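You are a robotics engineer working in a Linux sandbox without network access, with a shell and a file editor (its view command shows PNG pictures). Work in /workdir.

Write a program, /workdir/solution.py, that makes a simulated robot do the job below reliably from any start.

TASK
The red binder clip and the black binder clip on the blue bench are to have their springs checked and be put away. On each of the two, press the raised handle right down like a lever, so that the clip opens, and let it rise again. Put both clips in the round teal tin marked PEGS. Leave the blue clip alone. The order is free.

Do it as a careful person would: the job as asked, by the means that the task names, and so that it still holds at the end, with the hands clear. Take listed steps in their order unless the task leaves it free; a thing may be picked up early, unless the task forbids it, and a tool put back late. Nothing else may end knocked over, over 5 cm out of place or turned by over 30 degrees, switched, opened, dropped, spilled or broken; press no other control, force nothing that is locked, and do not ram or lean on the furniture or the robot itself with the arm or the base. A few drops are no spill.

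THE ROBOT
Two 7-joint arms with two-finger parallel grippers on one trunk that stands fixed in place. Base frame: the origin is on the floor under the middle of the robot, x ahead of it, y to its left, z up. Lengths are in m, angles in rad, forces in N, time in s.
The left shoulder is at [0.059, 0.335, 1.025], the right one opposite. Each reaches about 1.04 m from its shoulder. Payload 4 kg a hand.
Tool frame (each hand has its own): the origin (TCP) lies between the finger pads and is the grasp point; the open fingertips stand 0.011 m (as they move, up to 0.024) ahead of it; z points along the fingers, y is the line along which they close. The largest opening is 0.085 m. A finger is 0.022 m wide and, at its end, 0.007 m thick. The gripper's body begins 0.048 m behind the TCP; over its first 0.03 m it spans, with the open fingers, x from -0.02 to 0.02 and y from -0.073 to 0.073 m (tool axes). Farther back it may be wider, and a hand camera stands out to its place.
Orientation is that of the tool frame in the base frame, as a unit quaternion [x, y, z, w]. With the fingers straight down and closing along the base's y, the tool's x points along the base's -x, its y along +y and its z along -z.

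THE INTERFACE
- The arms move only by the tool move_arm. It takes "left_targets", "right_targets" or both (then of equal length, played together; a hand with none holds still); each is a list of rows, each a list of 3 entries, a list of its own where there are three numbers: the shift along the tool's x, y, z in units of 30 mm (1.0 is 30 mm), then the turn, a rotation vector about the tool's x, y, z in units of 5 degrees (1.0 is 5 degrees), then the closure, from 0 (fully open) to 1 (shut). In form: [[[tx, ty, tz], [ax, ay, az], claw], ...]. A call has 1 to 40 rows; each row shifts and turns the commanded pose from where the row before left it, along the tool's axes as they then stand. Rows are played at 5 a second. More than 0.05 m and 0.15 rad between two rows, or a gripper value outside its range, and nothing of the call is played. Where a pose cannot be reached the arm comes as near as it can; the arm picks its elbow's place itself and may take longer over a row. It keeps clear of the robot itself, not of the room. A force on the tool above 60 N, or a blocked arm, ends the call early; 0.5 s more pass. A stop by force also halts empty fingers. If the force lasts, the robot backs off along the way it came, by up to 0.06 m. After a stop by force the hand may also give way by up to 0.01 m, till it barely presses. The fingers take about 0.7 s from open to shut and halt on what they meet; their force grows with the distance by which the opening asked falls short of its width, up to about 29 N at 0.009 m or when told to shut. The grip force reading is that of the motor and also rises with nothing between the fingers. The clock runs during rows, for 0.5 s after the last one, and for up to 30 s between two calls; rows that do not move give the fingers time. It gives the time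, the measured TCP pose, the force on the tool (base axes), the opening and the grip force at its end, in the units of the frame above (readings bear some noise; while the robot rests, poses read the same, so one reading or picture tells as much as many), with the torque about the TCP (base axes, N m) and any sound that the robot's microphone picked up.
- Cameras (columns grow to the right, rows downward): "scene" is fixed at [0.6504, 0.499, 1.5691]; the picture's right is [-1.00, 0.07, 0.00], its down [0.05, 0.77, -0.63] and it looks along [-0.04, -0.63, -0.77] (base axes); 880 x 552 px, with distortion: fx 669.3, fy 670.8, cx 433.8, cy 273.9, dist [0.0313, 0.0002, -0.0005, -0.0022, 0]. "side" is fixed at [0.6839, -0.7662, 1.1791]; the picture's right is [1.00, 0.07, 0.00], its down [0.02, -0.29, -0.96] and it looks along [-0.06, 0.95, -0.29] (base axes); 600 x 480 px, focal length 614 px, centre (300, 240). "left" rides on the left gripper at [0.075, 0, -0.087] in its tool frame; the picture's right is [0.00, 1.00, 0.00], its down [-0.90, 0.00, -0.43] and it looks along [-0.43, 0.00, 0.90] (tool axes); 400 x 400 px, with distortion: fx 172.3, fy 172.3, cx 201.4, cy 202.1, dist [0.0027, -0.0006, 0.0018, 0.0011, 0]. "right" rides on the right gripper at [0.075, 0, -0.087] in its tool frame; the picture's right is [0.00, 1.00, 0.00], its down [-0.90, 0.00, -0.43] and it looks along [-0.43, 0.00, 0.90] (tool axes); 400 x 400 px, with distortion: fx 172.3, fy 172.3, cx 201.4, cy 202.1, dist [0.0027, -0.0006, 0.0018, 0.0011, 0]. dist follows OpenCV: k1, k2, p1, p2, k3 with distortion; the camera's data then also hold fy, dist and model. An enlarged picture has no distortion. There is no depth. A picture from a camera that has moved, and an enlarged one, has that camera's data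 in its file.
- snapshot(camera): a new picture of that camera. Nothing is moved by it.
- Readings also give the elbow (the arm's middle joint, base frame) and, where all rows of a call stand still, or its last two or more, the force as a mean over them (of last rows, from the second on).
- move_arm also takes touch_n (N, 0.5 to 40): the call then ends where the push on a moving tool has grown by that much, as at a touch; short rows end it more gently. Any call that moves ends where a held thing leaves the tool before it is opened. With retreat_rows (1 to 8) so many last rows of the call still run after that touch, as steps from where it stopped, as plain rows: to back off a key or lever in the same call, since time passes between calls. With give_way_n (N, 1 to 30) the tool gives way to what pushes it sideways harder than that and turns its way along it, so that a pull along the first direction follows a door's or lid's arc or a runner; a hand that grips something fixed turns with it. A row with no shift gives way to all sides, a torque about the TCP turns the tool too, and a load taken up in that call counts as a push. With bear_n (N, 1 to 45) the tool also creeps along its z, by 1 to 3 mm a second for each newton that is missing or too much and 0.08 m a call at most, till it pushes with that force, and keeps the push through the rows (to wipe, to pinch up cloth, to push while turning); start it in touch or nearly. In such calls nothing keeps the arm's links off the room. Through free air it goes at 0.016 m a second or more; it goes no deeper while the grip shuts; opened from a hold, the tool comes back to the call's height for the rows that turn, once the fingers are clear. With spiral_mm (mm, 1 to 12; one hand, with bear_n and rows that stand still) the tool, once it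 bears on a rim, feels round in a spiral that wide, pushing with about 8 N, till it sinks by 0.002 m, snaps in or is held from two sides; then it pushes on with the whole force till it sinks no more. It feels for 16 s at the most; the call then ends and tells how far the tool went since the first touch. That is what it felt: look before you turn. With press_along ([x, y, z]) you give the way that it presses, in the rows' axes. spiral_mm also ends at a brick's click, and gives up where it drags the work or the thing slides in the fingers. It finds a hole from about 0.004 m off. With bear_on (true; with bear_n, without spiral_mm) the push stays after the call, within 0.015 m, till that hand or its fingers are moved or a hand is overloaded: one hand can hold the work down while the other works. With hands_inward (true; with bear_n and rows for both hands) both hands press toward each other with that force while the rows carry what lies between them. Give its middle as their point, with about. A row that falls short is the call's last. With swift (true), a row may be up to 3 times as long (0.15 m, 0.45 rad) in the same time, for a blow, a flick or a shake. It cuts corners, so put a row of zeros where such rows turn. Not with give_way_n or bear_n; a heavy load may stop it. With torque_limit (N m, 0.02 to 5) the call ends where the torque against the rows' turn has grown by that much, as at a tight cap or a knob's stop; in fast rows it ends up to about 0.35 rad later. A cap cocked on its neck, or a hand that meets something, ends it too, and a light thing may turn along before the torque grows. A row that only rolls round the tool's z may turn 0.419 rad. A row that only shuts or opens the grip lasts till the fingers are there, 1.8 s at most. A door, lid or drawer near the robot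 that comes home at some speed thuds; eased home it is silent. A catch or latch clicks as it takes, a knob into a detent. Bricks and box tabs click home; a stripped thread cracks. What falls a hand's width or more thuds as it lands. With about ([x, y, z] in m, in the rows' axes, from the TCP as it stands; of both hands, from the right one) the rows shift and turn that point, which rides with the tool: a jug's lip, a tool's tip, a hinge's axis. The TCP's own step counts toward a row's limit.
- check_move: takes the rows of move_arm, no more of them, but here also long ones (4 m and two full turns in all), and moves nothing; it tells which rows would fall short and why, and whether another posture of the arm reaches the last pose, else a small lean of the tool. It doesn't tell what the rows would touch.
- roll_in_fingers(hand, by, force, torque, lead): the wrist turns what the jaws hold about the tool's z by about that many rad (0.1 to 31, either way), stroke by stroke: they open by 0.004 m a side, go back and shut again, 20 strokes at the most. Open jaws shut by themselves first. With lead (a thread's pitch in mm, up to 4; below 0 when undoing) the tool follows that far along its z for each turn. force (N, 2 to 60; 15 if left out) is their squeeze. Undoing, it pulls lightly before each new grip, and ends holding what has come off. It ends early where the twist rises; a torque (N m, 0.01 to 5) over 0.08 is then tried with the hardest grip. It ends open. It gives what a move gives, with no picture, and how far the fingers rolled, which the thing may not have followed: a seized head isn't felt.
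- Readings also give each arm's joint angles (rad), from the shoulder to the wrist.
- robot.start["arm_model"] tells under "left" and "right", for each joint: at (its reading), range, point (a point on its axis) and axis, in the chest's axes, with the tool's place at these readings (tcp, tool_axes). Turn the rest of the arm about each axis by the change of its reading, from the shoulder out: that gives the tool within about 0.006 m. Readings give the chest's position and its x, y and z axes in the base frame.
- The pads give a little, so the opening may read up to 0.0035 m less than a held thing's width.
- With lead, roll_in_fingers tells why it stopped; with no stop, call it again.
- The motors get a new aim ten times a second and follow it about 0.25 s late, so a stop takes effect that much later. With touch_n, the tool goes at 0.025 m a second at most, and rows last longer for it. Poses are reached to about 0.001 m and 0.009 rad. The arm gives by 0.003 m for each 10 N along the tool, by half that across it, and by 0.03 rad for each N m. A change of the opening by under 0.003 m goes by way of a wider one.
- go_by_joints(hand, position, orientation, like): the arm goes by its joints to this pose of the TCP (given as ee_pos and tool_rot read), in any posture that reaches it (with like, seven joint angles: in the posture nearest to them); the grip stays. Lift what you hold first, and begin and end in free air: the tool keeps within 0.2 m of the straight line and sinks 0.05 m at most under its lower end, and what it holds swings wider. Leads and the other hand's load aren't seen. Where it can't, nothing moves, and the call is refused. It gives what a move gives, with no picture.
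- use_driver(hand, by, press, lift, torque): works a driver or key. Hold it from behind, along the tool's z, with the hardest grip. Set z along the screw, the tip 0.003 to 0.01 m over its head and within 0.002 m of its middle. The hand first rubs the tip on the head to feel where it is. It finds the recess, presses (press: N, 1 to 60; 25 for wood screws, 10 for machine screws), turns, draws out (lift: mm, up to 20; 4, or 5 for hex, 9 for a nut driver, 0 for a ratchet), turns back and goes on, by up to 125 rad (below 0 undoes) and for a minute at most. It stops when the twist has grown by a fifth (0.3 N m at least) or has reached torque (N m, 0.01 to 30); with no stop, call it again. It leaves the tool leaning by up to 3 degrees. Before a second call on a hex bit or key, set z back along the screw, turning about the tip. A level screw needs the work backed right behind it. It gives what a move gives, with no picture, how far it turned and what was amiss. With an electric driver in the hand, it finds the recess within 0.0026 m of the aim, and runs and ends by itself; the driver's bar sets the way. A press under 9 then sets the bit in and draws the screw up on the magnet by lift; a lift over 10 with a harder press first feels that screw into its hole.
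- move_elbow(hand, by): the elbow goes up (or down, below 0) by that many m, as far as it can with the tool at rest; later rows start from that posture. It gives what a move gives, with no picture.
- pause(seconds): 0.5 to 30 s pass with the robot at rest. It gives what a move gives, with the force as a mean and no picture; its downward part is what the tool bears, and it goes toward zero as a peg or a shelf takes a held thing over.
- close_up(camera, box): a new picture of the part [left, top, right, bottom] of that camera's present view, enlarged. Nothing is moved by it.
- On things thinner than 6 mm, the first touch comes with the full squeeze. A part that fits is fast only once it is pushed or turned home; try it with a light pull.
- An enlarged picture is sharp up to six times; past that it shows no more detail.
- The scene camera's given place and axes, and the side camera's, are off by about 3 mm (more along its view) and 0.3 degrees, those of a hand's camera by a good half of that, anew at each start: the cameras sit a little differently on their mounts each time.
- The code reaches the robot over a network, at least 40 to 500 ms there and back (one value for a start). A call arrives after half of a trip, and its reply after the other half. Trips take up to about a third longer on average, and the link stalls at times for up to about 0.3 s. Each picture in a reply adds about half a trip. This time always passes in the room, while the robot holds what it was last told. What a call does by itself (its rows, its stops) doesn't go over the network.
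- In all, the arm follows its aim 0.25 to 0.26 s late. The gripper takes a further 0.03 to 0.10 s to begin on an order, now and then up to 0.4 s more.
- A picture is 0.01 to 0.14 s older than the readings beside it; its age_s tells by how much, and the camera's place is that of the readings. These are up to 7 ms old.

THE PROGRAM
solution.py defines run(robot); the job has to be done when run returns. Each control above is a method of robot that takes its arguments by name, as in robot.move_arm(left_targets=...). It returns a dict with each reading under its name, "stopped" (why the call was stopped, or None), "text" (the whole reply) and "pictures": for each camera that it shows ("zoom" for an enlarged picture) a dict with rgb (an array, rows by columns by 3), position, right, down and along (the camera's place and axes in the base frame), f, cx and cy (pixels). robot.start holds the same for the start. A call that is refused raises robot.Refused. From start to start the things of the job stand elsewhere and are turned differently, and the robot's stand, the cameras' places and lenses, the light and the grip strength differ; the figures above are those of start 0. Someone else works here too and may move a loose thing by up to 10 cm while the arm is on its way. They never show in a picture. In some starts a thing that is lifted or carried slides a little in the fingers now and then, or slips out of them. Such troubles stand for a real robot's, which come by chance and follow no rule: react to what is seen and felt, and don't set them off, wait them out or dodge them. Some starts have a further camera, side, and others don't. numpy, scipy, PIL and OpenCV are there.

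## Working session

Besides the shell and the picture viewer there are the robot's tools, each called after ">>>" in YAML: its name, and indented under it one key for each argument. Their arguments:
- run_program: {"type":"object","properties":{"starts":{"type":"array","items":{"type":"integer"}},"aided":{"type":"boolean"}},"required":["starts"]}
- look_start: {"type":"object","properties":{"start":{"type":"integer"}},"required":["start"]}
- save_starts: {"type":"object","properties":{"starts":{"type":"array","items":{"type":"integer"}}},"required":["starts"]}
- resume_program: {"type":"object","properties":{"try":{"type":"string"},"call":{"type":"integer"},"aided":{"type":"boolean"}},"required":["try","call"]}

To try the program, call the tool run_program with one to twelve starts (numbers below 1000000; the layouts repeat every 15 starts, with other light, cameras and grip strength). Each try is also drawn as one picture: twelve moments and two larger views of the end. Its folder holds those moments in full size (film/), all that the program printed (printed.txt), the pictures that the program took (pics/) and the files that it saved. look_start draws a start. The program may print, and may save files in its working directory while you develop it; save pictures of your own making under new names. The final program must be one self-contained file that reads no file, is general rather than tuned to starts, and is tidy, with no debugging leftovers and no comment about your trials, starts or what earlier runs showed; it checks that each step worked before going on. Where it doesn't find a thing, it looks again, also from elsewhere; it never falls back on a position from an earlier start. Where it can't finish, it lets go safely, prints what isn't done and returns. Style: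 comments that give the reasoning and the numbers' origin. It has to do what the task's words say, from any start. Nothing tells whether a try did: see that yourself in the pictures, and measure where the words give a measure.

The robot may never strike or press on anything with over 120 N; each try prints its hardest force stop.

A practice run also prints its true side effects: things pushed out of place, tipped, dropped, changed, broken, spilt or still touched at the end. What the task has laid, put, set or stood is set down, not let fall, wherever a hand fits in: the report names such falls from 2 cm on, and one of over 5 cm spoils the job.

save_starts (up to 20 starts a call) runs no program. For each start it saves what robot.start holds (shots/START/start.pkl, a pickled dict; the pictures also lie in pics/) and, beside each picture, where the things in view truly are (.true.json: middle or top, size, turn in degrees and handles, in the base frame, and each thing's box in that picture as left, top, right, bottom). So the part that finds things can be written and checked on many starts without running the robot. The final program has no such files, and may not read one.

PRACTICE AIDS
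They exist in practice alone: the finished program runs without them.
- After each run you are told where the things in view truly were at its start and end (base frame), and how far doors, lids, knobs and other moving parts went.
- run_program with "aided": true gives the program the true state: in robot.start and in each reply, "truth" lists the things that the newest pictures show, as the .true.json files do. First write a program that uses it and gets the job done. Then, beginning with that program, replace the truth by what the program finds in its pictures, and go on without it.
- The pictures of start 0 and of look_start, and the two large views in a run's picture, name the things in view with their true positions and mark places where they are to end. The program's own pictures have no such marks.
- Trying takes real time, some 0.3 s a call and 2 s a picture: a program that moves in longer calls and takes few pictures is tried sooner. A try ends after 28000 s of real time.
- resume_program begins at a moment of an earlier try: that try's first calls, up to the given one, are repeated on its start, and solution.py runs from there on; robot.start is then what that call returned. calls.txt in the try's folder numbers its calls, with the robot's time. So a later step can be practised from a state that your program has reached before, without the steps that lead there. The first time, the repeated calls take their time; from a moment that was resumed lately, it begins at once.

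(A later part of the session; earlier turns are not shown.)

```bash
cd /workdir && cat src/f_plan.py
```

```text
# ------------------------------------------------------------------ planning

HOVER = 0.07              # from this far back the clip lies on the hand camera's axis
# A clip is taken by its handles' ends: a standing one across both, a lying one across the raised one.
WIDTH = {"standing": 0.023, "lying": 0.017}
STRADDLE = 0.038
LET_GO = {"standing": 0.034, "lying": 0.024}
PITCHES, ROLLS = range(-40, 41, 10), (0, -6, 6, -12, 12, -18, 18, -24, 24)
SKEWS = {"standing": (0, -18, 18, -35, 35), "lying": (0,)}
LEAST_GAP = 0.003

Option = collections.namedtuple("Option", "cost side pose")


def strain(side, poses, stretch=STRETCH):
    """A small cost for poses that the arm reaches, and infinity for the others."""
    wrist = backed(poses, WRIST)[..., :3, 3]
    twist, lean = twist_and_lean(poses)
    outward, arm = bearing(side, wrist), np.linalg.norm(wrist - SHOULDER[side], axis=-1)
    twisted, leant = np.abs(wrap(twist - outward)), np.sum(lean * heading(outward), -1)
    # The last joint turns 175 degrees each way from outward; the wrist bends 117 degrees inward.
    fits = (FOLDED < arm) & (arm < stretch) & (twisted < 145 * DEG) & (leant > -18 * DEG)
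    # With the hand in line with the forearm the wrist may flip over, so it stays bent by 20 degrees.
    slope = (np.arcsin((wrist[..., 2] - SHOULDER[side][2]) / arm)
             - np.arccos(np.clip((arm ** 2 + FOREARM ** 2 - UPPER_ARM ** 2) / (2 * arm * FOREARM), -1, 1)))
    fits &= slope + np.pi / 2 - leant > 20 * DEG
    # The other hand waits 0.3 m off the middle, and the two need 0.16 m between their axes.
    fits &= wrist[..., 1] * np.sign(SHOULDER[side][1]) > -0.14
    return np.where(fits, 0.2 * twisted, np.inf)


def crowding(gap, wanted=0.02):
    return np.where(gap >= LEAST_GAP, 4 * np.square(np.maximum(1 - gap / wanted, 0)), np.inf)


def ranked(room, poses, costs, balls, but, stretch=STRETCH):
    """The poses that an arm reaches with a free way in along the fingers, best first.
    `costs` has the poses' own costs for each arm that may be used."""
    options = []
    for side in costs:
        total = costs[side] + strain(side, poses, stretch)
        keep = np.flatnonzero(np.isfinite(total))
        if len(keep):
            way = np.array([backed(poses[keep], by) for by in (0, HOVER / 3, 2 * HOVER / 3, HOVER)])
            total = total[keep] + crowding(room.clearance(way, balls, but).min(0))
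            options += [Option(cost, side, T) for cost, T in zip(total, poses[keep]) if np.isfinite(cost)]
    return sorted(options, key=lambda option: option.cost)


@functools.lru_cache
def grips(rest):
    """Tool poses that hold a clip which rests at the origin and points along x, and their costs."""
    T, width = clip_pose(rest, (0, 0), 0, 0), WIDTH[rest]
    poses, costs = [], []
    for skew, flip, pitch, roll in itertools.product(SKEWS[rest], (0, np.pi), PITCHES, ROLLS):
        R = turn(skew * DEG * UP) @ turn([roll * DEG, 0, 0]) @ tool_rotation(flip, [pitch * DEG, 0])
        # Askew, the pads sit nearer the body, so that they turn the clip square as they shut.
        spot = apply(T, np.array([-0.011 if skew else -0.016, 0, 0] if rest == "standing" else [-0.018, -0.0115, 0]))
        # The pads reach 7 mm past a raised handle, and down to 8 mm over the bench at a standing clip.
        G = backed(pose(R, spot), fingertip(width) - 0.007)
        spare = lowest(G, hand_balls(width)) - 0.008 if rest == "standing" else 0
        # Rolled, the upper finger has to go deeper to meet its side, but the lower one to stay off the bench.
        spare += width * abs(np.sin(roll * DEG)) * (1 if rest == "standing" else 0.5)
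        poses.append(backed(G, min(spare, lowest(G, hand_balls(STRADDLE)) - 0.0015) / R[2, 2]))
        # Rolled by over 20 degrees, the pads twist a single handle flat between them.
        firm = rest == "standing" or abs(roll) < 20
        costs.append((pitch / 30) ** 2 + (roll / 9) ** 2 + (skew / 12) ** 2 if firm else np.inf)
    return np.array(poses), np.array(costs)


def placed(clip, level):
    """From a clip that rests at the origin and points along x to this one."""
    return pose(turn(clip.yaw * UP), np.append(clip.xy, level))


def grip_options(room, colour, clip, further=None, stretch=STRETCH):
    """`further` has, for each arm and grip, the cost of what is to be done with it."""
    poses, costs = grips(clip.rest)
    costs = {side: costs + (further[side] if further else 0) for side in SHOULDER}
    return ranked(room, placed(clip, room.level) @ poses, costs, hand_balls(STRADDLE), colour, stretch)


def in_hand(grip, clip, level):
    """The clip's pose in the tool frame; the pads square it up as they shut."""
    held = np.linalg.inv(grip) @ clip_pose(*clip, level)
    across = held[:3, 1 if clip.rest == "standing" else 2]
    held[:3, :3] = turn(np.cross(across, [0, np.sign(across[1]), 0])) @ held[:3, :3]
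    return held


@functools.lru_cache
def presses():
    """Shut fingertips on the raised handle's end, for a clip that lies at the origin. Their
    end face slopes down to the tail, so that it stays on the lever's end all the way."""
    # The pads' rounded ends meet the wire 1.9 mm sooner than their nominal length says.
    end = apply(clip_pose("lying", (0, 0), 0, 0), np.array([-0.017, -0.0118, 0])) + 0.0019 * UP
    ways = list(itertools.product((-np.pi / 2, np.pi / 2), (4, 9, 14)))
    return (np.array([backed(pose(tool_rotation(twist, [tilt * DEG, 0]), end), fingertip(0)) for twist, tilt in ways]),
            np.array([(tilt - 4) / 3 for _, tilt in ways]))


def press_options(room, colour, clip, stretch=STRETCH):
    poses, costs = presses()
    return ranked(room, placed(clip, room.level) @ poses, dict.fromkeys(SHOULDER, costs), hand_balls(0.0), colour, stretch)


def release(held, rest):
    """Tool pose that lets a held clip come to lie at the origin, pointing along x."""
    if rest == "lying":
        return clip_pose("lying", (0, 0), 0, 0.0005) @ np.linalg.inv(held)
    # A standing clip tips over at 26 degrees. Rolled by 40, mouth down, with the lower finger
    # just off the bench, it settles on its face about 11 mm to that side.
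    T = pose(turn([0, 12 * DEG, 0]) @ turn([-40 * DEG, 0, 0]), [-CORE[0], -0.003, 0]) @ np.linalg.inv(held)
    return shifted(T, (0.0025 - lowest(T, np.vstack([hand_balls(LET_GO[rest]), clip_balls(held)]))) * UP)


def way_out(T, yaw, rest):
    """After a release: a standing clip's handle rests on the lower finger till that is drawn off the tail."""
    if rest == "lying":
        return [backed(T, HOVER)]
    off = shifted(T, np.append(-0.03 * heading(yaw), 0.004))
    return [off, shifted(off, 0.05 * UP)]


def bench_spots(room, spots, but):
    """For spots on the bench: the gap to the nearest thing, the distance from the nearer
    shoulder, and a cost that is nought where there is room to work within easy reach."""
    gaps = np.minimum(room.gaps(spots, but), np.linalg.norm(spots[..., :2] - room.tin, axis=-1) - TIN_RADIUS)
    gaps = np.minimum(gaps, room.flat_around[FINE.index(spots)] + 0.005)
    far = np.min([np.linalg.norm((spots - shoulder)[..., :2], axis=-1) for shoulder in SHOULDER.values()], 0)
    return gaps, far, 40 * np.maximum(0.08 - gaps, 0) + 20 * np.maximum(far - 0.7, 0)


def plan_drag(room, colour, clip):
    """For a clip that no grip reaches: options for shut fingertips on its top, and the shift
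    that draws it along a free lane toward a better place."""
    lanes = np.column_stack([0.06 * heading(np.arange(12) * 30 * DEG), np.zeros(12)])
    along = np.append(clip.xy, room.level + 0.002) + lanes * np.linspace(0, 1, 5)[:, None, None]
    gaps, _, costs = bench_spots(room, along, colour)
    shift = lanes[np.argmin(costs[-1] + 100 * (gaps.min(0) < min(gaps[0, 0] - 0.002, 0.025)))]
    top, balls = np.append(clip.xy, room.level + (0.025 if clip.rest == "standing" else 0.012)), hand_balls(0.0)
    poses, costs = [], []
    for twist, toward, tilt in itertools.product(range(-90, 91, 30), range(-75, 76, 25), range(0, 50, 8)):
        R = tool_rotation(twist * DEG, tilt * DEG * heading(toward * DEG))
        # A leaning fingertip touches with its lowest edge or corner.
        points = balls[:, :3] @ R.T - balls[:, 3:] * UP
        poses.append(pose(R, top - points[points[:, 2] < points[:, 2].min() + 0.002].mean(0)))
        costs.append(tilt / 20)
    ends = shifted(np.array(poses), shift)
    costs += crowding(room.clearance(ends, balls, colour))
    return ranked(room, np.array(poses), {side: costs + strain(side, ends) for side in SHOULDER}, balls, colour), shift


def plan_laying(room, colour, clip, choices, to_tin):
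    """One of the choices (grip option, clip's pose in that hand) and a free spot to lay the clip,
    where it can be pressed and then picked up for the tin: (grip option, clip as it will lie)."""
    releases = [release(held, clip.rest) for _, held in choices]
    spots = Grid(WORK_LOW, WORK_HIGH, 0.015).at(room.level + 0.002).reshape(-1, 3)
    gaps, far, costs = bench_spots(room, spots, colour)
    costs += 8 * np.linalg.norm(spots[:, :2] - clip.xy, axis=1)
    good = np.flatnonzero((gaps > 0.04) & (far < 0.79))
    best = (np.inf, None)
    for k in good[np.argsort(costs[good])]:
        for yaw in np.arange(12) * 30 * DEG:
            if costs[k] + choices[0][0].cost + 1.5 > best[0]:
                return best[1]
            lying, cost = Clip("lying", spots[k, :2], yaw), costs[k]
            # It lands some mm off, so these two keep 0.012 m of reach in hand.
            options = press_options(room, colour, lying, STRETCH - 0.012)
            options = options[:1] and options[:1] + grip_options(room, colour, lying, to_tin, STRETCH - 0.012)[:1]
            if len(options) < 2:
                continue
            cost += options[0].cost + options[1].cost
            for (grip, held), T in zip(choices, releases):
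                T = placed(lying, room.level) @ T
                way = np.array([shifted(T, 0.03 * UP), T] + way_out(T, yaw, clip.rest))
                total = cost + grip.cost + strain(grip.side, way).max()
                if total < best[0]:
                    balls = np.vstack([hand_balls(LET_GO[clip.rest]), clip_balls(held)])
                    total += crowding(room.clearance(way, balls, colour).min(), 0.03)
                    best = min(best, (total, (grip, lying)), key=lambda choice: choice[0])
    return best[1]


def tin_poses(room, side):
    """How deep the empty hand gets into the tin, for each lean and each spot of its fingertips.
    A far tin needs a leaning hand, which the rim keeps from the floor."""
    outward, balls = bearing(side, room.tin), hand_balls(LET_GO["lying"])
    offsets = Grid((-0.04, -0.04), (0.041, 0.041), 0.008).at(0).reshape(-1, 3) @ turn(outward * UP).T
    tips = np.append(room.tin, room.level) + offsets[np.linalg.norm(offsets, axis=1) < 0.041]
    poses = np.vstack([backed(pose(tool_rotation(outward + twist * DEG, tilt * DEG * heading(outward)), tips),
                              fingertip(LET_GO["lying"])) for twist in (0, -60, 60) for tilt in range(0, 55, 3)])
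    poses = shifted(poses, (room.level + TIN_FLOOR + 0.004 - lowest(poses, balls))[:, None] * UP)
    poses, found = poses[np.isfinite(strain(side, poses, STRETCH + 0.005))], []
    for _ in range(12):
        free = room.clearance(poses, balls) > 0.006
        found.append(poses[free])
        poses = shifted(poses[~free], 0.003 * UP)
    return np.vstack(found)


def tin_costs(room, side, poses, held, taken):
    """The poses raised till the held clip and the fingertips clear the tin's floor and the other
    clip (`taken`: its balls, from the tin's middle), and their costs: it is to fall as little as can be."""
    middle, fingers = np.append(room.tin, room.level + TIN_FLOOR), hand_balls(LET_GO["lying"])
    balls = np.vstack([clip_balls(held), fingers[fingers[:, 2] > 0.01]])
    points = balls[:, :3] @ poses[:, :3, :3].swapaxes(1, 2) + poses[:, None, :3, 3] - middle
    floor = np.zeros(points.shape[:2])
    for ball in taken:
        inside = (BULK_RADIUS + 0.002) ** 2 - np.square(points[..., :2] - ball[:2]).sum(-1)
        floor = np.maximum(floor, (inside > 0) * (ball[2] + np.sqrt(inside.clip(0))))
    poses = shifted(poses, (floor + 0.0015 + balls[:, 3] - points[..., 2]).max(-1).clip(0)[:, None] * UP)
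    core = poses[:, :3, :3] @ apply(held, CORE) + poses[:, :3, 3] - middle
    # The first clip goes to the far half, which leaves the near half and the way in for the second.
    aim, pull = (np.zeros(2), 10) if len(taken) else (0.028 * heading(bearing(side, room.tin)), 80)
    costs = 200 * core[:, 2] + pull * np.linalg.norm(core[:, :2] - aim, axis=1) + 4 * (1 + poses[:, 2, 2])
    fits = (np.linalg.norm(points[..., :2], axis=-1).max(-1) < TIN_RADIUS - 0.008) & (core[:, 2] < 0.045)
    return poses, np.where(fits, costs + strain(side, poses, STRETCH + 0.005), np.inf)


def costs_to_tin(room, poses, taken):
    """For each arm and each grip of a lying clip, what its best release in the tin costs."""
    helds = [in_hand(grip, Clip("lying", np.zeros(2), 0.0), 0) for grip in grips("lying")[0][::len(ROLLS)]]
    costs = {side: np.array([tin_costs(room, side, poses[side], held, taken)[1].min(initial=np.inf) for held in helds])
             for side in poses}
    least = min(cost.min() for cost in costs.values())
    return {side: np.repeat(cost - (least if np.isfinite(least) else 0), len(ROLLS)) for side, cost in costs.items()}


def path(side, A, B, step=0.035, turn_step=0.12):
    """Poses from A (left out) to B. The wrist turns the way round that its last joint allows,
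    and what lies beyond the arm's reach on the way is drawn in."""
    ends = []
    for T in (A, B):
        twist, lean = twist_and_lean(T)
        outward = bearing(side, backed(T, WRIST)[:3, 3])
        ends.append(np.concatenate([T[:3, 3], [outward + wrap(twist - outward)], lean]))
    change = ends[1] - ends[0]
    count = max(np.linalg.norm(change[:3]) / step, (abs(change[3]) + np.linalg.norm(change[4:])) / turn_step, 1)
    values = np.linspace(ends[0], ends[1], int(np.ceil(count)) + 1)[1:]
    return np.array([drawn_in(side, pose(tool_rotation(v[3], v[4:]), v[:3]), STRETCH + 0.007) for v in values])


def drawn_in(side, T, stretch):
    arm = backed(T, WRIST)[:3, 3] - SHOULDER[side]
    level = np.hypot(arm[0], arm[1])
    return shifted(T, np.append(arm[:2], 0) * min(np.sqrt(max(stretch ** 2 - arm[2] ** 2, 0)) / level - 1, 0))


def route(room, side, A, B, balls):
    """Corners of the lowest way from A to B that keeps clear of everything, or None."""
    ends = room.clearance(np.array([A, B]), balls).min()
    floor = min(lowest(np.array([A, B]), balls).min() - 0.004, room.level + 0.02)
    for wanted in (0.02, 0.012, LEAST_GAP):
        for rise, along in itertools.product(np.arange(0, 0.28, 0.02), (0, 1)):
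            corners = []
            for T in (A, B):
                more = max(min(A[2, 3], B[2, 3]) + rise - T[2, 3], 0)
                raised = backed(T, more / max(-T[2, 2], 0.5)) if along else shifted(T, more * UP)
                corners.append(drawn_in(side, raised, STRETCH) if more else T)
            corners = [A] + corners + [B]
            way = np.vstack([path(side, a, b, 0.008, 0.06) for a, b in zip(corners, corners[1:])])
            # Near its ends a way can be no freer than they are.
            from_ends = np.min([np.linalg.norm(way[:, :3, 3] - T[:3, 3], axis=1) for T in (A, B)], 0)
            if (lowest(way, balls).min() > floor
                    and np.all(room.clearance(way, balls) > np.minimum(wanted, ends - 0.003 + 0.15 * from_ends))):
                return corners[1:]
    return None


def viewpoints(room, spot):
    """Poses above everything from which a hand camera sees the spot, nearest arm first."""
    spot, options = np.append(spot, room.level + 0.01), []
    for side, twist, tilt in itertools.product(SHOULDER, (0, -60, 60), (10, 25, 40, 55)):
        outward = bearing(side, spot)
        R = tool_rotation(outward + twist * DEG, tilt * DEG * heading(outward))
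        sight = R @ [-np.sin(14 * DEG), 0, np.cos(14 * DEG)]       # clear of the fingertips in the picture
        T = pose(R, spot - R @ CAMERA)
        T = shifted(T, sight * (room.level + TALLEST + 0.04 - lowest(T, hand_balls(WIDEST))) / sight[2])
        cost = strain(side, T, STRETCH - 0.01) + tilt / 40 + 3 * np.linalg.norm(spot - SHOULDER[side])
        if np.isfinite(cost) and abs(T[1, 3]) < 0.33:
            hidden = not room.in_sight(apply(T, CAMERA), spot)
            options.append(Option(cost + 5 * hidden, side, T))
    return sorted(options, key=lambda option: option.cost)
```

```bash
cd /workdir && cat src/g_job.py
```

```text
# ------------------------------------------------------------------- the job

TIN_SCORE = 0.45          # the tin fits with 0.55 or more, other things with under 0.36
# Camera stations 0.24 m over the bench, for the right hand and mirrored for the left:
# x, y, twist and outward lean. Their varied turns let the cameras' mounts be fitted.
STATIONS = ((0.72, -0.18, -50, 10), (0.79, -0.10, 0, 25), (0.79, -0.28, 0, 18), (0.68, -0.30, 0, 5),
            (0.68, -0.07, 0, 8), (0.57, -0.08, 0, 3), (0.58, -0.30, 60, 0), (0.60, -0.10, 120, 5))

Load = collections.namedtuple("Load", "colour hand grip clip")


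class Retry(Exception):
    """A step did not work out; the job goes on from a fresh look."""


class Replan(Exception):
    """A clip rests a little off the place that the step was planned for."""


class Hand:
    def __init__(self, robot, side):
        self.robot, self.side, self.reading = robot, side, robot.start
        self.opening, self.mirror = WIDEST, 1 if side == "right" else -1
        self.picture = robot.start["pictures"][side]
        self.camera = np.linalg.inv(self.pose) @ View(side, self.picture, np.zeros(6)).given
        self.rest = pose(tool_rotation(0, (0, 0)), [0.5, -0.3 * self.mirror, 1.03])

    def __getitem__(self, name):
        return self.reading[f"{self.side}_{name}"]

    @property
    def pose(self):
        return pose(Rotation.from_quat(self["tool_rot"]).as_matrix(), self["ee_pos"])

    @property
    def holds(self):
        """Whether something about as wide as a clip keeps the fingers apart."""
        return max(self.opening + 0.002, 0.006) < self["gripper_width"] < 0.03

    @property
    def contorted(self):
        """At rest: whether the wrist has flipped or the elbow has sunk from its usual 1.41 m."""
        angles = self["joint angles"]
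        return abs(angles[4]) > 1 or angles[5] < 0 or self["elbow"][2] < 1.25

    def near(self, T, distance, angle):
        return np.all(np.less(apart(self.pose, T), (distance, angle)))

    def play(self, poses, **options):
        """One row for each pose; False where something stopped the hand."""
        rows = []
        for A, B in zip([self.pose] + list(poses), poses):
            step = np.linalg.inv(A) @ B
            rows.append([(step[:3, 3] / 0.03).tolist(), (turn_vector(step[:3, :3]) / (5 * DEG)).tolist(),
                         1 - self.opening / WIDEST])
        try:
            self.reading = self.robot.move_arm(**{f"{self.side}_targets": rows}, **options)
        except self.robot.Refused as refusal:
            print(refusal)
            return False
        return not self.reading["stopped"]

    def go(self, corners, step=0.035, **options):
        ends = [self.pose] + list(corners)
        poses = [T for A, B in zip(ends, ends[1:]) if max(apart(A, B)) > 1e-4 for T in path(self.side, A, B, step)]
        return all(self.play(poses[k:k + 40], **options) for k in range(0, len(poses), 40))

    def settle(self, T):
        """Long moves end up to 5 mm off; a short one takes that out."""
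        return self.near(T, 0.0015, 0.015) or self.go([T], 0.003, touch_n=3)

    def lower(self, T, way=None):
        """In to T, the last part slowly and ready to stop at a touch. Returns how far short it ended."""
        way = T[:3, 2] if way is None else way
        for goal, step in ((shifted(T, -0.028 * way), 0.005), (T, 0.003)):
            if not (self.go([goal], step, touch_n=3) and self.settle(goal)):
                break
        return (T[:3, 3] - self.pose[:3, 3]) @ way

    def bear(self, force, shift=None):
        """Pushes straight down with that force for 2 s, standing still or sliding by `shift`.
        Returns the height that it comes to."""
        poses = [self.pose if shift is None else shifted(self.pose, shift * k / 10) for k in range(1, 11)]
        self.play(poses, bear_n=force, bear_on=True, press_along=(-UP @ self.pose[:3, :3]).tolist())
        return self.pose[2, 3]

    def fingers(self, opening):
        if opening != self.opening:
            self.opening = opening
            self.play([self.pose] * 3)

    def unfold(self):
        """By the joints into the usual posture, elbow up, and then to the resting place."""
        R = tool_rotation(120 * DEG * self.mirror, (0, 0))
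        try:
            self.reading = self.robot.go_by_joints(
                hand=self.side, position=[0.56, -0.17 * self.mirror, 1.05],
                orientation=Rotation.from_matrix(R).as_quat().tolist(), like=[0.3, 0.55, 0, 1.2, 0, 1.35, 1.8])
        except self.robot.Refused:
            print(f"The {self.side} arm unfolds by rows instead.")
        self.go([self.rest])


class Job:
    def __init__(self, robot):
        self.robot = robot
        self.hands = {side: Hand(robot, side) for side in SHOULDER}
        self.mounts = {camera: np.zeros(6) for camera in ("left", "right", "scene")}
        self.room, self.surveys, self.troubles = None, 0, 0
        self.trying, self.failed = [], []       # the option in use, and those that led to trouble
        self.checked, self.stowed = set(), set()
        self.load = None          # the clip in a hand, and where it was taken from
        self.let_go = {}          # colour: the clip's balls as it was left, from the tin's middle
        self.reach_in = None      # tin_poses of both arms, while the tin stays where it is

    # Looking

    def snapshot(self, camera):
        return View(camera, self.robot.snapshot(camera=camera)["pictures"][camera], self.mounts[camera])

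    def close_up(self, hand, xy, half=0.055):
        """An enlarged view of a spot from where the hand is, or None if it is out of the picture."""
        view, spot = View(hand.side, hand.picture, self.mounts[hand.side]), np.append(xy, self.room.level + 0.01)
        view.given = hand.pose @ hand.camera
        # A box of 66 px is the sixfold enlargement, past which there is no more detail.
        middle, size = view.project(spot)[0], max(half * view.focal[0] / view.rays(spot)[2], 33)
        box = np.rint(np.concatenate([middle - size, middle + size])).astype(int)
        box = np.clip(box, 0, np.tile(view.size, 2))
        if min(box[2:] - box[:2]) < 1.3 * size:
            return None
        try:
            picture = self.robot.close_up(camera=hand.side, box=box.tolist())["pictures"]["zoom"]
        except self.robot.Refused:
            return None
        return View(hand.side, picture, self.mounts[hand.side])

    def views_from_above(self, xy, half=0.055):
        """Up to three enlarged views of a spot from different places; other ones after each survey."""
        options = viewpoints(self.room, xy)
        for option in options[(self.surveys - 1) % 3::3][:3] or options:
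            try:
                view = self.close_up(self.travel(option.side, option.pose), xy, half)
            except Retry:
                continue
            if view:
                yield view

    def inspect(self, xy, *sights):
        """The clip near xy, if one view shows it clearly or two agree on it, earlier sights included."""
        sights = list(sights)
        for view in self.views_from_above(xy):
            sight = fit_clip(view, xy, self.room.level)
            if sight.score < LIKELY and not sights:
                break
            if sight.score > SURE or any(alike(sight.clip, other.clip) and sight.score + other.score > 2 * FAIR
                                         for other in sights):
                return sight
            sights.append(sight)
        return None

    def survey(self):
        """Looks the whole bench over with both hands, and finds the tin and the clips anew."""
        self.park(*self.hands.values())
        views = [self.snapshot("scene")]
        # Each further survey looks from other places, up to 0.03 m nearer and 15 degrees turned.
        other = (0, 1, -1)[self.surveys % 3]
        for hand in self.hands.values():
            hand.fingers(STRADDLE)
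            for x, y, twist, tilt in STATIONS:
                place = np.array([x - 0.03 * abs(other), y * hand.mirror, 1.0])
                lean = tilt * DEG * heading(bearing(hand.side, place))
                hand.go([pose(tool_rotation((twist + 15 * other) * DEG * hand.mirror, lean), place)])
                views.append(self.snapshot(hand.side))
            hand.go([hand.rest])
        self.surveys += 1
        level = calibrate(views, self.mounts, BENCH_GUESS)
        tin, score = find_tin(views, level)
        if score < TIN_SCORE:
            raise Retry("The tin is not to be seen.")
        self.room, self.reach_in = Room(views, level, tin), None
        # The blue clip is looked for too, to tell it from the black one and to keep clear of it.
        sights = []
        spots = [xy for xy in clip_spots(views, level, self.room.rough) if np.linalg.norm(xy - tin) > TIN_RADIUS]
        for xy in spots[:8]:
            if len(sights) + len(self.stowed) < 3:
                sight = self.inspect(xy)
                if sight and all(np.linalg.norm(sight.clip.xy - seen.clip.xy) > 0.018 for seen in sights):
                    sights.append(sight)
        self.room.clips = by_colour(sights)
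        self.room.forget_clips()

    def watch_tin(self, hand=None):
        """Whether the tin is seen where it was. One that has been moved is taken where it now is."""
        views = [self.snapshot("scene")] + ([self.snapshot(hand.side)] if hand else [])
        tin, score = find_tin(views, self.room.level, self.room.tin - 0.13, self.room.tin + 0.13)
        moved = np.linalg.norm(tin - self.room.tin) > 0.005
        if moved and score > TIN_SCORE:
            self.room.tin, self.reach_in = tin, None
        return not moved

    def is_in_tin(self, colour):
        """Whether the tin holds one clip more than before. Red on top of black shows by its colour alone."""
        tin, level = self.room.tin, self.room.level
        return any(len(clips_in_tin(view, tin, level)) > len(self.stowed)
                   or colour == "red" and red_in_tin(view, tin, level) for view in self.views_from_above(tin, 0.09))

    # Moving

    def park(self, *hands):
        for hand in hands:
            if hand.near(hand.rest, 0.02, 0.2):
                continue
            way = self.room and route(self.room, hand.side, hand.pose, hand.rest, hand_balls(STRADDLE))
            hand.go(way or [shifted(hand.pose, (hand.rest[2, 3] - hand.pose[2, 3]) * UP), hand.rest])
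            if hand.contorted:
                # On its way by the joints the hand may swing out by 0.2 m, so it starts high and near the middle.
                hand.go([shifted(hand.rest, [0, 0.17 * hand.mirror, 0.06])])
                hand.unfold()

    def travel(self, side, T, held=None):
        """Takes that hand to T, with the other one out of the way."""
        hand = self.hands[side]
        self.park(*(other for other in self.hands.values() if other is not hand))
        balls = hand_balls(STRADDLE) if held is None else np.vstack([hand_balls(hand["gripper_width"]), clip_balls(held)])
        way = route(self.room, side, hand.pose, T, balls)
        if way is None:
            raise Retry("There is no free way for the hand.")
        arrived = hand.go(way, 0.035 if held is None else 0.02) and hand.near(T, 0.015, 0.1)
        if held is not None and not hand.holds:
            raise Retry("The clip slipped out of the fingers.")
        if not arrived:
            raise Retry("The hand was held up on its way.")
        return hand

    def approach(self, colour, option):
        """Hovers before the pose and looks once more, since the clip may have been moved.
        Returns the hand and the pose fitted to where the clip is."""
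        before, level, self.trying = self.room.clips[colour], self.room.level, [option]
        hand = self.travel(option.side, backed(option.pose, HOVER))
        view = self.close_up(hand, before.xy)
        sight = view and fit_clip(view, before.xy, level)
        if not sight or sight.score < (LIKELY if alike(sight.clip, before) else SURE):
            hints = [sight] if sight and sight.score > LIKELY else []
            sight, hand = self.inspect(before.xy, *hints), None
        if not sight or not (alike(sight.clip, before) or colour_of(sight) == colour):
            del self.room.clips[colour]
            raise Retry(f"The {colour} clip is not where it was.")
        self.room.clips[colour] = sight.clip
        if not alike(sight.clip, before):
            raise Replan
        T = placed(sight.clip, level) @ np.linalg.inv(placed(before, level)) @ option.pose
        return hand or self.travel(option.side, backed(T, HOVER)), T

    # The steps

    def pick(self, colour, option):
        """Grips and lifts the clip. Returns the hand and the clip's pose in it."""
        hand, T = self.approach(colour, option)
        clip = self.room.clips[colour]
        if hand.lower(T) < 0.004:
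            # Two handles give from 10 N on, so they get little more; one alone is firm.
            hand.fingers(0.016 if clip.rest == "standing" else 0.0)
        if not hand.holds or hand["gripper_width"] > WIDTH[clip.rest] + 0.004:
            hand.fingers(STRADDLE)
            hand.go([backed(T, HOVER)], 0.015)
            raise Retry(f"The grip on the {colour} clip missed.")
        self.load = Load(colour, hand, hand.pose, self.room.clips.pop(colour))
        hand.go([backed(T, 0.02)], 0.008)
        if not hand.holds:
            raise Retry("The clip slipped out of the fingers.")
        return hand, in_hand(self.load.grip, clip, self.room.level)

    def leave(self, way):
        """Opens just enough to let the clip go, and withdraws."""
        (_, hand, _, clip), self.load = self.load, None
        hand.fingers(LET_GO[clip.rest])
        hand.go(way, 0.007)
        hand.fingers(STRADDLE)

    def put_back(self):
        """After trouble, a clip still in the hand goes back to where it was taken from, or else straight down."""
        colour, hand, grip, clip = self.load
        try:
            if hand.holds:
                self.travel(hand.side, backed(grip, 0.03), in_hand(grip, clip, self.room.level))
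                hand.lower(grip)
                self.room.clips[colour] = clip
        except Retry:
            if hand.holds:
                hand.lower(shifted(hand.pose, (grip[2, 3] - hand.pose[2, 3]) * UP), -UP)
        self.leave([backed(hand.pose, HOVER)])

    def to_tin(self, colour):
        """The other clip's balls in the tin, after making sure that the ways into the tin are known."""
        if self.reach_in is None:
            self.reach_in = {side: tin_poses(self.room, side) for side in SHOULDER}
        return [ball for other, balls in self.let_go.items() if other != colour for ball in balls]

    def lay(self, colour, to_tin):
        """Takes the clip to a free spot and lays it on its face."""
        clip, choices = self.room.clips[colour], {}
        for grip in self.in_turn(grip_options(self.room, colour, clip, stretch=STRETCH + 0.005)):
            held = in_hand(grip.pose, clip, self.room.level)
            choices.setdefault((grip.side, *np.round(held[:3, 0], 1)), (grip, held))
        plan = choices and plan_laying(self.room, colour, clip, list(choices.values())[:8], to_tin)
        if not plan:
            return self.drag(colour)
        grip, lying = plan
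        hand, held = self.pick(colour, grip)
        T = placed(lying, self.room.level) @ release(held, clip.rest)
        self.travel(hand.side, shifted(T, 0.028 * UP), held)
        if hand.lower(T, -UP) > 0.012:
            raise Retry("Something is on the spot for the clip.")
        self.leave(way_out(hand.pose, lying.yaw, clip.rest))
        self.room.clips[colour] = lying

    def drag(self, colour):
        """Draws a clip out of an awkward place with a light push on its top."""
        options, shift = plan_drag(self.room, colour, self.room.clips[colour])
        if not options:
            del self.room.clips[colour]
            raise Retry(f"No hand gets at the {colour} clip.")
        hand, T = self.approach(colour, self.in_turn(options)[0])
        hand.fingers(0.0)
        hand.lower(T, -UP)
        hand.bear(4)
        hand.bear(4, shift)
        hand.go([backed(hand.pose, 0.05)], 0.005)
        hand.fingers(STRADDLE)
        # It may have tipped over and stayed behind.
        start = self.room.clips.pop(colour).xy
        for share in (1, 0.35):
            sight = self.inspect(start + share * shift[:2])
            if sight and colour_of(sight) == colour:
                self.room.clips[colour] = sight.clip
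                break

    def press(self, colour, option):
        """Presses the raised handle down to its stop and lets it rise."""
        hand, T = self.approach(colour, option)
        hand.fingers(0.0)
        hand.lower(shifted(T, 0.005 * UP), -UP)
        # The spring starts to give at 10 N. At about 23 N the handle's end is 10 mm down and meets its
        # stop with a thud. Unheard, the stop shows by more force bringing it no lower.
        top = bottom = hand.bear(5)
        at_stop = False
        if abs(top - T[2, 3]) < 0.006:
            for force in (26, 29, 33, 38, 44):
                before, bottom = bottom, hand.bear(force)
                home = hand.reading.get("heard") and top - bottom > 0.0095
                if home or before - bottom < 0.0006 or top - bottom > 0.015:
                    at_stop = 0.0088 < top - bottom < 0.015
                    break
        risen = top - hand.bear(5) < 0.002
        hand.go([shifted(hand.pose, 0.015 * UP)], 0.003)
        hand.go([backed(T, HOVER)], 0.015)
        hand.fingers(STRADDLE)
        if not (at_stop and risen):
            raise Retry(f"The {colour} clip's handle did not go right down and up again.")
        self.checked.add(colour)

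    def stow(self, colour, option):
        """Takes the lying clip to the tin and sets it down inside, going straight down and up."""
        hand, held = self.pick(colour, option)
        self.watch_tin()
        blocked = []
        for _ in range(4):
            taken = self.to_tin(colour)
            poses, costs = tin_costs(self.room, hand.side, self.reach_in[hand.side], held, taken)
            for T in blocked:
                costs[np.linalg.norm(poses[:, :2, 3] - T[:2, 3], axis=1) < 0.012] = np.inf
            if not np.isfinite(costs).any():
                break
            T = poses[costs.argmin()]
            above = drawn_in(hand.side, shifted(T, HOVER * UP), STRETCH + 0.005)
            self.travel(hand.side, above, held)
            if not self.watch_tin(hand):
                continue
            short = hand.lower(T, -UP)
            if not hand.holds:
                raise Retry("The clip slipped out of the fingers.")
            if short < 0.012:
                balls = apply(hand.pose @ held, BULK)[:, :2] - self.room.tin
                self.let_go[colour] = np.column_stack([balls, (0.005, 0.010)])
                return self.leave([above])
            blocked.append(T)
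            hand.go([above], 0.008)
        raise Retry("This hand finds no way into the tin.")

    def in_turn(self, options):
        """The options, best first, where one counts as worse the more it is like any that failed."""
        def doubt(option):
            gaps = [apart(option.pose, failed.pose) for failed in self.failed if failed.side == option.side]
            return sum(np.exp(-distance / 0.05 - angle / 0.5) for distance, angle in gaps)

        return sorted((option._replace(cost=option.cost + doubt(option)) for option in options),
                      key=lambda option: option.cost)

    def step(self, colour):
        """Does the next thing that a clip on the bench needs."""
        clip, taken = self.room.clips[colour], self.to_tin(colour)
        to_tin = costs_to_tin(self.room, self.reach_in, taken)
        if clip.rest == "lying":
            if colour in self.checked:
                action, options = self.stow, grip_options(self.room, colour, clip, to_tin)
            else:
                action, options = self.press, press_options(self.room, colour, clip)
            if options:
                return action(colour, self.in_turn(options)[0])
        return self.lay(colour, to_tin)

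    def recover(self, colour):
        """After trouble: empty hands, back at rest in their usual posture."""
        self.troubles += 1
        self.failed += self.trying
        if self.load:
            self.put_back()
        self.park(*self.hands.values())
        if self.room and self.troubles % 2 == 0:
            # Repeated trouble may come from a wrong map, so the clip is to be found anew.
            self.room.clips.pop(colour, None)

    def finish(self, colour):
        """Works on one clip till it is seen in the tin. That takes six rounds when all goes
        well; trouble may add more, and up to three surveys."""
        limit, searched = self.surveys + 3, False
        for _ in range(20):
            self.trying = []
            try:
                if self.room:
                    self.watch_tin()
                if self.room and colour in self.room.clips:
                    searched = False
                    self.step(colour)
                # A clip that got lost on its way is first looked for on the bench.
                elif (colour in self.let_go or searched and colour in self.checked) and self.is_in_tin(colour):
                    return self.stowed.add(colour)
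                elif self.surveys < limit:
                    self.survey()
                    searched = True
                else:
                    break
            except Replan:
                continue
            except Retry as trouble:
                print(trouble)
                self.recover(colour)

    def do(self):
        for hand in self.hands.values():
            hand.unfold()
        # A clip that could not be finished gets a second turn after the other.
        for colour in ("black", "red") * 2:
            if colour not in self.stowed:
                self.finish(colour)
        self.park(*self.hands.values())
        for colour in ("black", "red"):
            print(f"The {colour} clip: spring {'checked' if colour in self.checked else 'NOT checked'}, "
                  f"{'in the tin' if colour in self.stowed else 'NOT seen in the tin'}.")


def run(robot):
    Job(robot).do()
```

```bash
cd /workdir && cat t_plan.py t_hard2.py faults3.py hooks.py lg.sh st.py; ls runs | tail -5; nproc
```

```text
from dev import *
import pickle
ns=load('abcdef'); globals().update(ns)
ROOMS=pickle.load(open('rooms.pkl','rb'))
def room_of(k):
    r=Room.__new__(Room); r.__dict__.update({a:(b.copy() if hasattr(b,'copy') else b) for a,b in ROOMS[k].items()}); r.grid=Grid(WORK_LOW,WORK_HIGH,0.004)
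    t=layout_truth(k); r.clips={c:Clip('standing',*t[c]) for c in ('red','black','blue')}
    return r
def desc(T):
    tw,le=twist_and_lean(T); return '[%.3f %.3f %.3f tw%.0f ln%.0f]'%(*T[:3,3],tw/DEG,np.linalg.norm(le)/DEG)
def sim(r,rng=None,verbose=True):
    reach={s:tin_poses(r,s) for s in SHOULDER}; taken=[]; out=[]
    for colour in ('black','red'):
        t0=time.time()
        to_tin=costs_to_tin(r,reach,taken); clip=r.clips[colour]; choices={}
        for grip in grip_options(r,colour,clip,stretch=STRETCH+0.005):
            held=in_hand(grip.pose,clip,r.level); choices.setdefault((grip.side,*np.round(held[:3,0],1)),(grip,held))
        plan=choices and plan_laying(r,colour,clip,list(choices.values())[:8],to_tin)
        if not plan: out.append('%s NO LAY (%d)'%(colour,len(choices))); continue
        lying=plan[1]
        Tl=placed(lying,r.level)@release(in_hand(plan[0].pose,clip,r.level),'standing'); tw,le=twist_and_lean(Tl)
        out.append('lay c%.1f d%.0f tw%.0f ln%.0f,%.0f'%(plan[0].cost,1000*np.linalg.norm(lying.xy-clip.xy),tw/DEG,*(le/DEG)))
        if rng is not None: lying=Clip('lying',lying.xy+rng.normal(0,0.004,2),lying.yaw+rng.normal(0,8*DEG))
        r.clips[colour]=lying
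        if not press_options(r,colour,lying): out.append(colour+' NO PRESS')
        o=grip_options(r,colour,lying,to_tin)
        if not o: out.append(colour+' NO GRIP'); continue
        held=in_hand(o[0].pose,lying,r.level); del r.clips[colour]
        P,C=tin_costs(r,o[0].side,reach[o[0].side],held,taken); q=[Option(C[i],o[0].side,P[i]) for i in np.argsort(C)[:1] if np.isfinite(C[i])]
        if not q: out.append(colour+' NO TIN'); continue
        C=q[0].pose@held
        fall=apply(C,CORE)[2]-r.level-TIN_FLOOR-0.0052
        way=route(r,o[0].side,backed(o[0].pose,0.02),drawn_in(o[0].side,shifted(q[0].pose,HOVER*UP),STRETCH+0.005),np.vstack([hand_balls(0.024),clip_balls(held)]))
        balls=apply(C,BULK)[:,:2]-r.tin; taken=np.column_stack([balls,(0.005,0.010)])
        out.append('%s %s grip c%.1f ln%.0f tin ln%.0f fall %.0f low %.0f tilt %.0f%s %.1fs'%(colour[0],o[0].side[0],o[0].cost,np.linalg.norm(twist_and_lean(o[0].pose)[1])/DEG,np.linalg.norm(twist_and_lean(q[0].pose)[1])/DEG,1000*fall,1000*(lowest(q[0].pose,clip_balls(held))-r.level-TIN_FLOOR),np.arcsin(C[2,0])/DEG,'' if way else ' NO WAY',time.time()-t0))
    return out
if __name__=='__main__':
    for k in range(15): print(k,np.round(ROOMS[k]['tin'],2),' | '.join(sim(room_of(k),np.random.default_rng(k))),flush=True)
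from t_hard import *
def grips2(skews,pitches,rolls):
    rest='standing'; T, width = clip_pose(rest, (0, 0), 0, 0), WIDTH[rest]
    spot = apply(T, np.array([-0.016, 0, 0])); poses=[];costs=[]
    for skew,flip, pitch, roll in itertools.product(skews,(0, np.pi), pitches, rolls):
        R = turn(skew*DEG*UP)@turn([roll * DEG, 0, 0]) @ tool_rotation(flip, [pitch * DEG, 0])
        G = backed(pose(R, spot), fingertip(width) - 0.007)
        spare = lowest(G, hand_balls(width)) - 0.008
        spare += width * abs(np.sin(roll * DEG))
        poses.append(backed(G, min(spare, lowest(G, hand_balls(STRADDLE)) - 0.0015) / R[2, 2])); costs.append(0)
    return np.array(poses),np.array(costs,float)
V={'skew20':grips2((-20,20),PITCHES,ROLLS),'skew35':grips2((-35,35),PITCHES,ROLLS),'skew50':grips2((-50,50),PITCHES,ROLLS),'pitch':grips2((0,),range(-55,56,5),ROLLS),'roll30':grips2((0,),PITCHES,(-30,30))}
for k,b,r,c in cases(150):
    cl=r.clips[c]
    if grip_options(r,c,cl,stretch=STRETCH+0.005): continue
    print(k,c[0],np.round(cl.xy-b,2),'tin %.0f'%(1000*np.linalg.norm(cl.xy-r.tin)),'bottle %.0f'%(1000*np.linalg.norm(cl.xy-b-[0.79,0.192])),{n:len(ranked(r,placed(cl,r.level)@P,dict.fromkeys(SHOULDER,C),hand_balls(STRADDLE),c,STRETCH+0.005)) for n,(P,C) in V.items()},flush=True)


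# ---- development: only strongly skewed grips, with a shorter reach so that the hand leans
SKEWS['standing']=(-35,35)
_go_=grip_options
def grip_options(room,colour,clip,further=None,stretch=STRETCH):
    if clip.rest!='standing': return _go_(room,colour,clip,further,stretch)
    far=min(np.linalg.norm(clip.xy-s[:2]) for s in SHOULDER.values())
    for less in (0.13,0.10,0.07,0.03,0):
        o=_go_(room,colour,clip,further,min(stretch,far-less+0.01))
        if o: return o
    return o
_pick=Job.pick
def _pick2(s,colour,option):
    c=s.room.clips[colour]; r=_pick(s,colour,option)
    if c.rest=='standing':
        t=s.robot.snapshot(camera=r[0].side)['truth']
        C=r[0].pose@r[1]
        _log('PICKED expected',np.round(C[:3,3],3),'yaw %.0f'%(np.arctan2(C[1,0],C[0,0])/DEG),'was %.0f'%(c.yaw/DEG),'true',[(x['centre'],x['yaw'],x['tilt']) for x in t if x['name']=='binder clip' and x['centre'][2]>0.776],'w',r[0]['gripper_width'])
    return r
Job.pick=_pick2
Job.press=lambda s,c,o:(s.approach(c,o),s.room.clips.pop(c),s.stowed.add(c),s.let_go.update({c:[]}))
Job.is_in_tin=lambda s,c:True


# ---- development hooks
import time as _time, pickle as _pickle, traceback as _tb
def _log(*a):
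    with open('log.txt','a') as f: f.write(' '.join(map(str,a))+'\n')
def _short(x):
    if isinstance(x,Hand): return x.side
    if isinstance(x,Clip): return '%s(%.4f,%.4f,%.0f)'%(x.rest,*x.xy,x.yaw/DEG)
    if isinstance(x,Option): return 'opt(%.1f %s %s)'%(x.cost,x.side,_short(x.pose))
    if isinstance(x,np.ndarray) and x.shape==(4,4):
        tw,le=twist_and_lean(x); return '[%.4f %.4f %.4f tw%.0f ln%.0f,%.0f]'%(*x[:3,3],tw/DEG,*(le/DEG))
    if isinstance(x,np.ndarray) and x.size<8: return str(np.round(x,4))
    if isinstance(x,(list,tuple)): return '('+' '.join(_short(y) for y in x[:5])+')'
    if isinstance(x,(float,np.floating)): return '%.4f'%x if abs(x)>0.001 or x==0 else '%.5f'%x
    return type(x).__name__ if isinstance(x,(View,Room,dict,np.ndarray)) else str(x)
_print=print
def print(*a): _log('PRINT',*a); _print(*a)
def _wrap(owner,name,enter=False,skip=1):
    f=owner[name] if isinstance(owner,dict) else getattr(owner,name)
    def g(*a,**k):
        if enter: _log('>>',name,_short(list(a[skip:])))
        t=_time.process_time(); r=f(*a,**k)
        if not enter: _log('  ',name,_short(list(a[skip:])),'=',_short(r),'%.1fs'%(_time.process_time()-t))
        return r
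    if isinstance(owner,dict): owner[name]=g
    else: setattr(owner,name,g)
for _n in ('survey','lay','press','stow','put_back','drag'): _wrap(Job,_n,True)
_wrap(Hand,'lower')
for _n in ('fit_clip','find_tin','calibrate','clips_in_tin','red_in_tin','plan_laying'): _wrap(globals(),_n,skip=9)
class _Robot:
    def __init__(s,r): s._r=r; s.start=r.start; s.Refused=r.Refused; s.n=0
    def __getattr__(s,name):
        def g(**k):
            r=getattr(s._r,name)(**k); s.n+=1
            if name=='move_arm':
                side='left' if 'left_targets' in k else 'right'; rows=k[side+'_targets']
                T=pose(Rotation.from_quat(r[side+'_tool_rot']).as_matrix(),r[side+'_ee_pos'])
                heard=[l for l in r['text'].split('\n') if 'heard' in l]
                if T[2,3]<0.9 or r['stopped'] or heard:
                    _log('     #%d'%s.n,side[0],len(rows),_short(T),'w%.1f'%(1000*r[side+'_gripper_width']),'F%.0f'%np.linalg.norm(r[side+'_wrist_force']),{a:b for a,b in k.items() if a in('bear_n','touch_n')} or '',(r['stopped'] or '')[:110],*heard)
                q=r[side+'_joint angles']
                if q[5]<0.4 or abs(q[4])>1.4 or abs(q[2])>1.3 or abs(q[6])>2.8: _log('POSTURE #%d'%s.n,side[0],_short(T),q)
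            if name=='close_up':
                o=''
                for t in r.get('truth') or []:
                    if t['name']=='binder clip': o+=' clip%s y%d t%d'%(t['centre'],t['yaw'],t['tilt'])
                    if t['name']=='peg tin': o+=' tin%s'%t['centre'][:2]
                _log('     #%d zoom'%s.n,o)
            return r
        return g
_run=run
def run(robot):
    try: _run(_Robot(robot))
    except Exception: _log(_tb.format_exc()); raise
#!/bin/bash
# condensed log: steps, fits, presses, troubles
grep -v -E 'find_tin|^     #[0-9]+ [lr] [0-9]+ .*F[0-9]+ ( |\{.touch_n.: 3\} )$|lower' runs/$1/log.txt | sed -E 's/ tin\[[^]]*\]//; s/clip\[0\.[67][05]4, [-0-9.]*, 0\.772\] y-90 t0//; s/^ +/ /; s/ [0-9.]+s$//' | cut -c1-${2:-150}
import sys,re,glob
import numpy as np
from dev import layout_truth
for d in sorted(glob.glob('/workdir/runs/%s_start*'%sys.argv[1])):
    try: L=open(d+'/log.txt').read()
    except: continue
    L=re.sub(r'(?:   fit_clip .*\n){4}(   clips_in_tin)',r'\1',L)
    fits=re.findall(r'fit_clip \(\) = \((\S+) (\w+)\((\S+),(\S+),\S+ (\S+) (\S+)\)',L)
    sc=[float(f[0]) for f in fits]; t=layout_truth(int(d.split('start')[1]))
    off=max(min(np.hypot(float(f[2])-t[c][0][0],float(f[3])-t[c][0][1]) for c in ('red','black','blue')) for f in fits if f[1]=='standing' and float(f[0])>0.5)
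    red=[float(f[4]) for f in fits if float(f[4])>0.075]; dark=[(float(f[4]),float(f[5])) for f in fits if float(f[4])<=0.075]
    tins=re.findall(r'find_tin \(\) = \(\[\s*(\S+)\s+(\S+?)\s*\] (\S+)\)',L)
    short=[round(1000*float(x)) for x in re.findall(r'lower .* = (\S+) ',L)]
    if len(sys.argv)>2: print(d.split('/')[-1],'off %.0f tin %.0f'%(1000*off,1000*max(np.hypot(float(x[0])-t['tin'][0][0],float(x[1])-t['tin'][0][1]) for x in tins)),end='; '); continue
    print(d.split('/')[-1],'off %.0f'%(1000*off),'fit %.2f'%min(sc),'red>=%.2f'%min(red or [9]),'dark<=%.2f'%max(x[0] for x in dark),'blue',sorted(round(x[1],2) for x in dark)[-3:],'tin %.2f'%min(float(x[2]) for x in tins),'in',[x.count('(') for x in re.findall(r'clips_in_tin \(\) = \((.*)\)',L)],'short',[s for s in short if abs(s)>2])
026_start70
027_start62
027_start66
027_start68
027_start69
2
```

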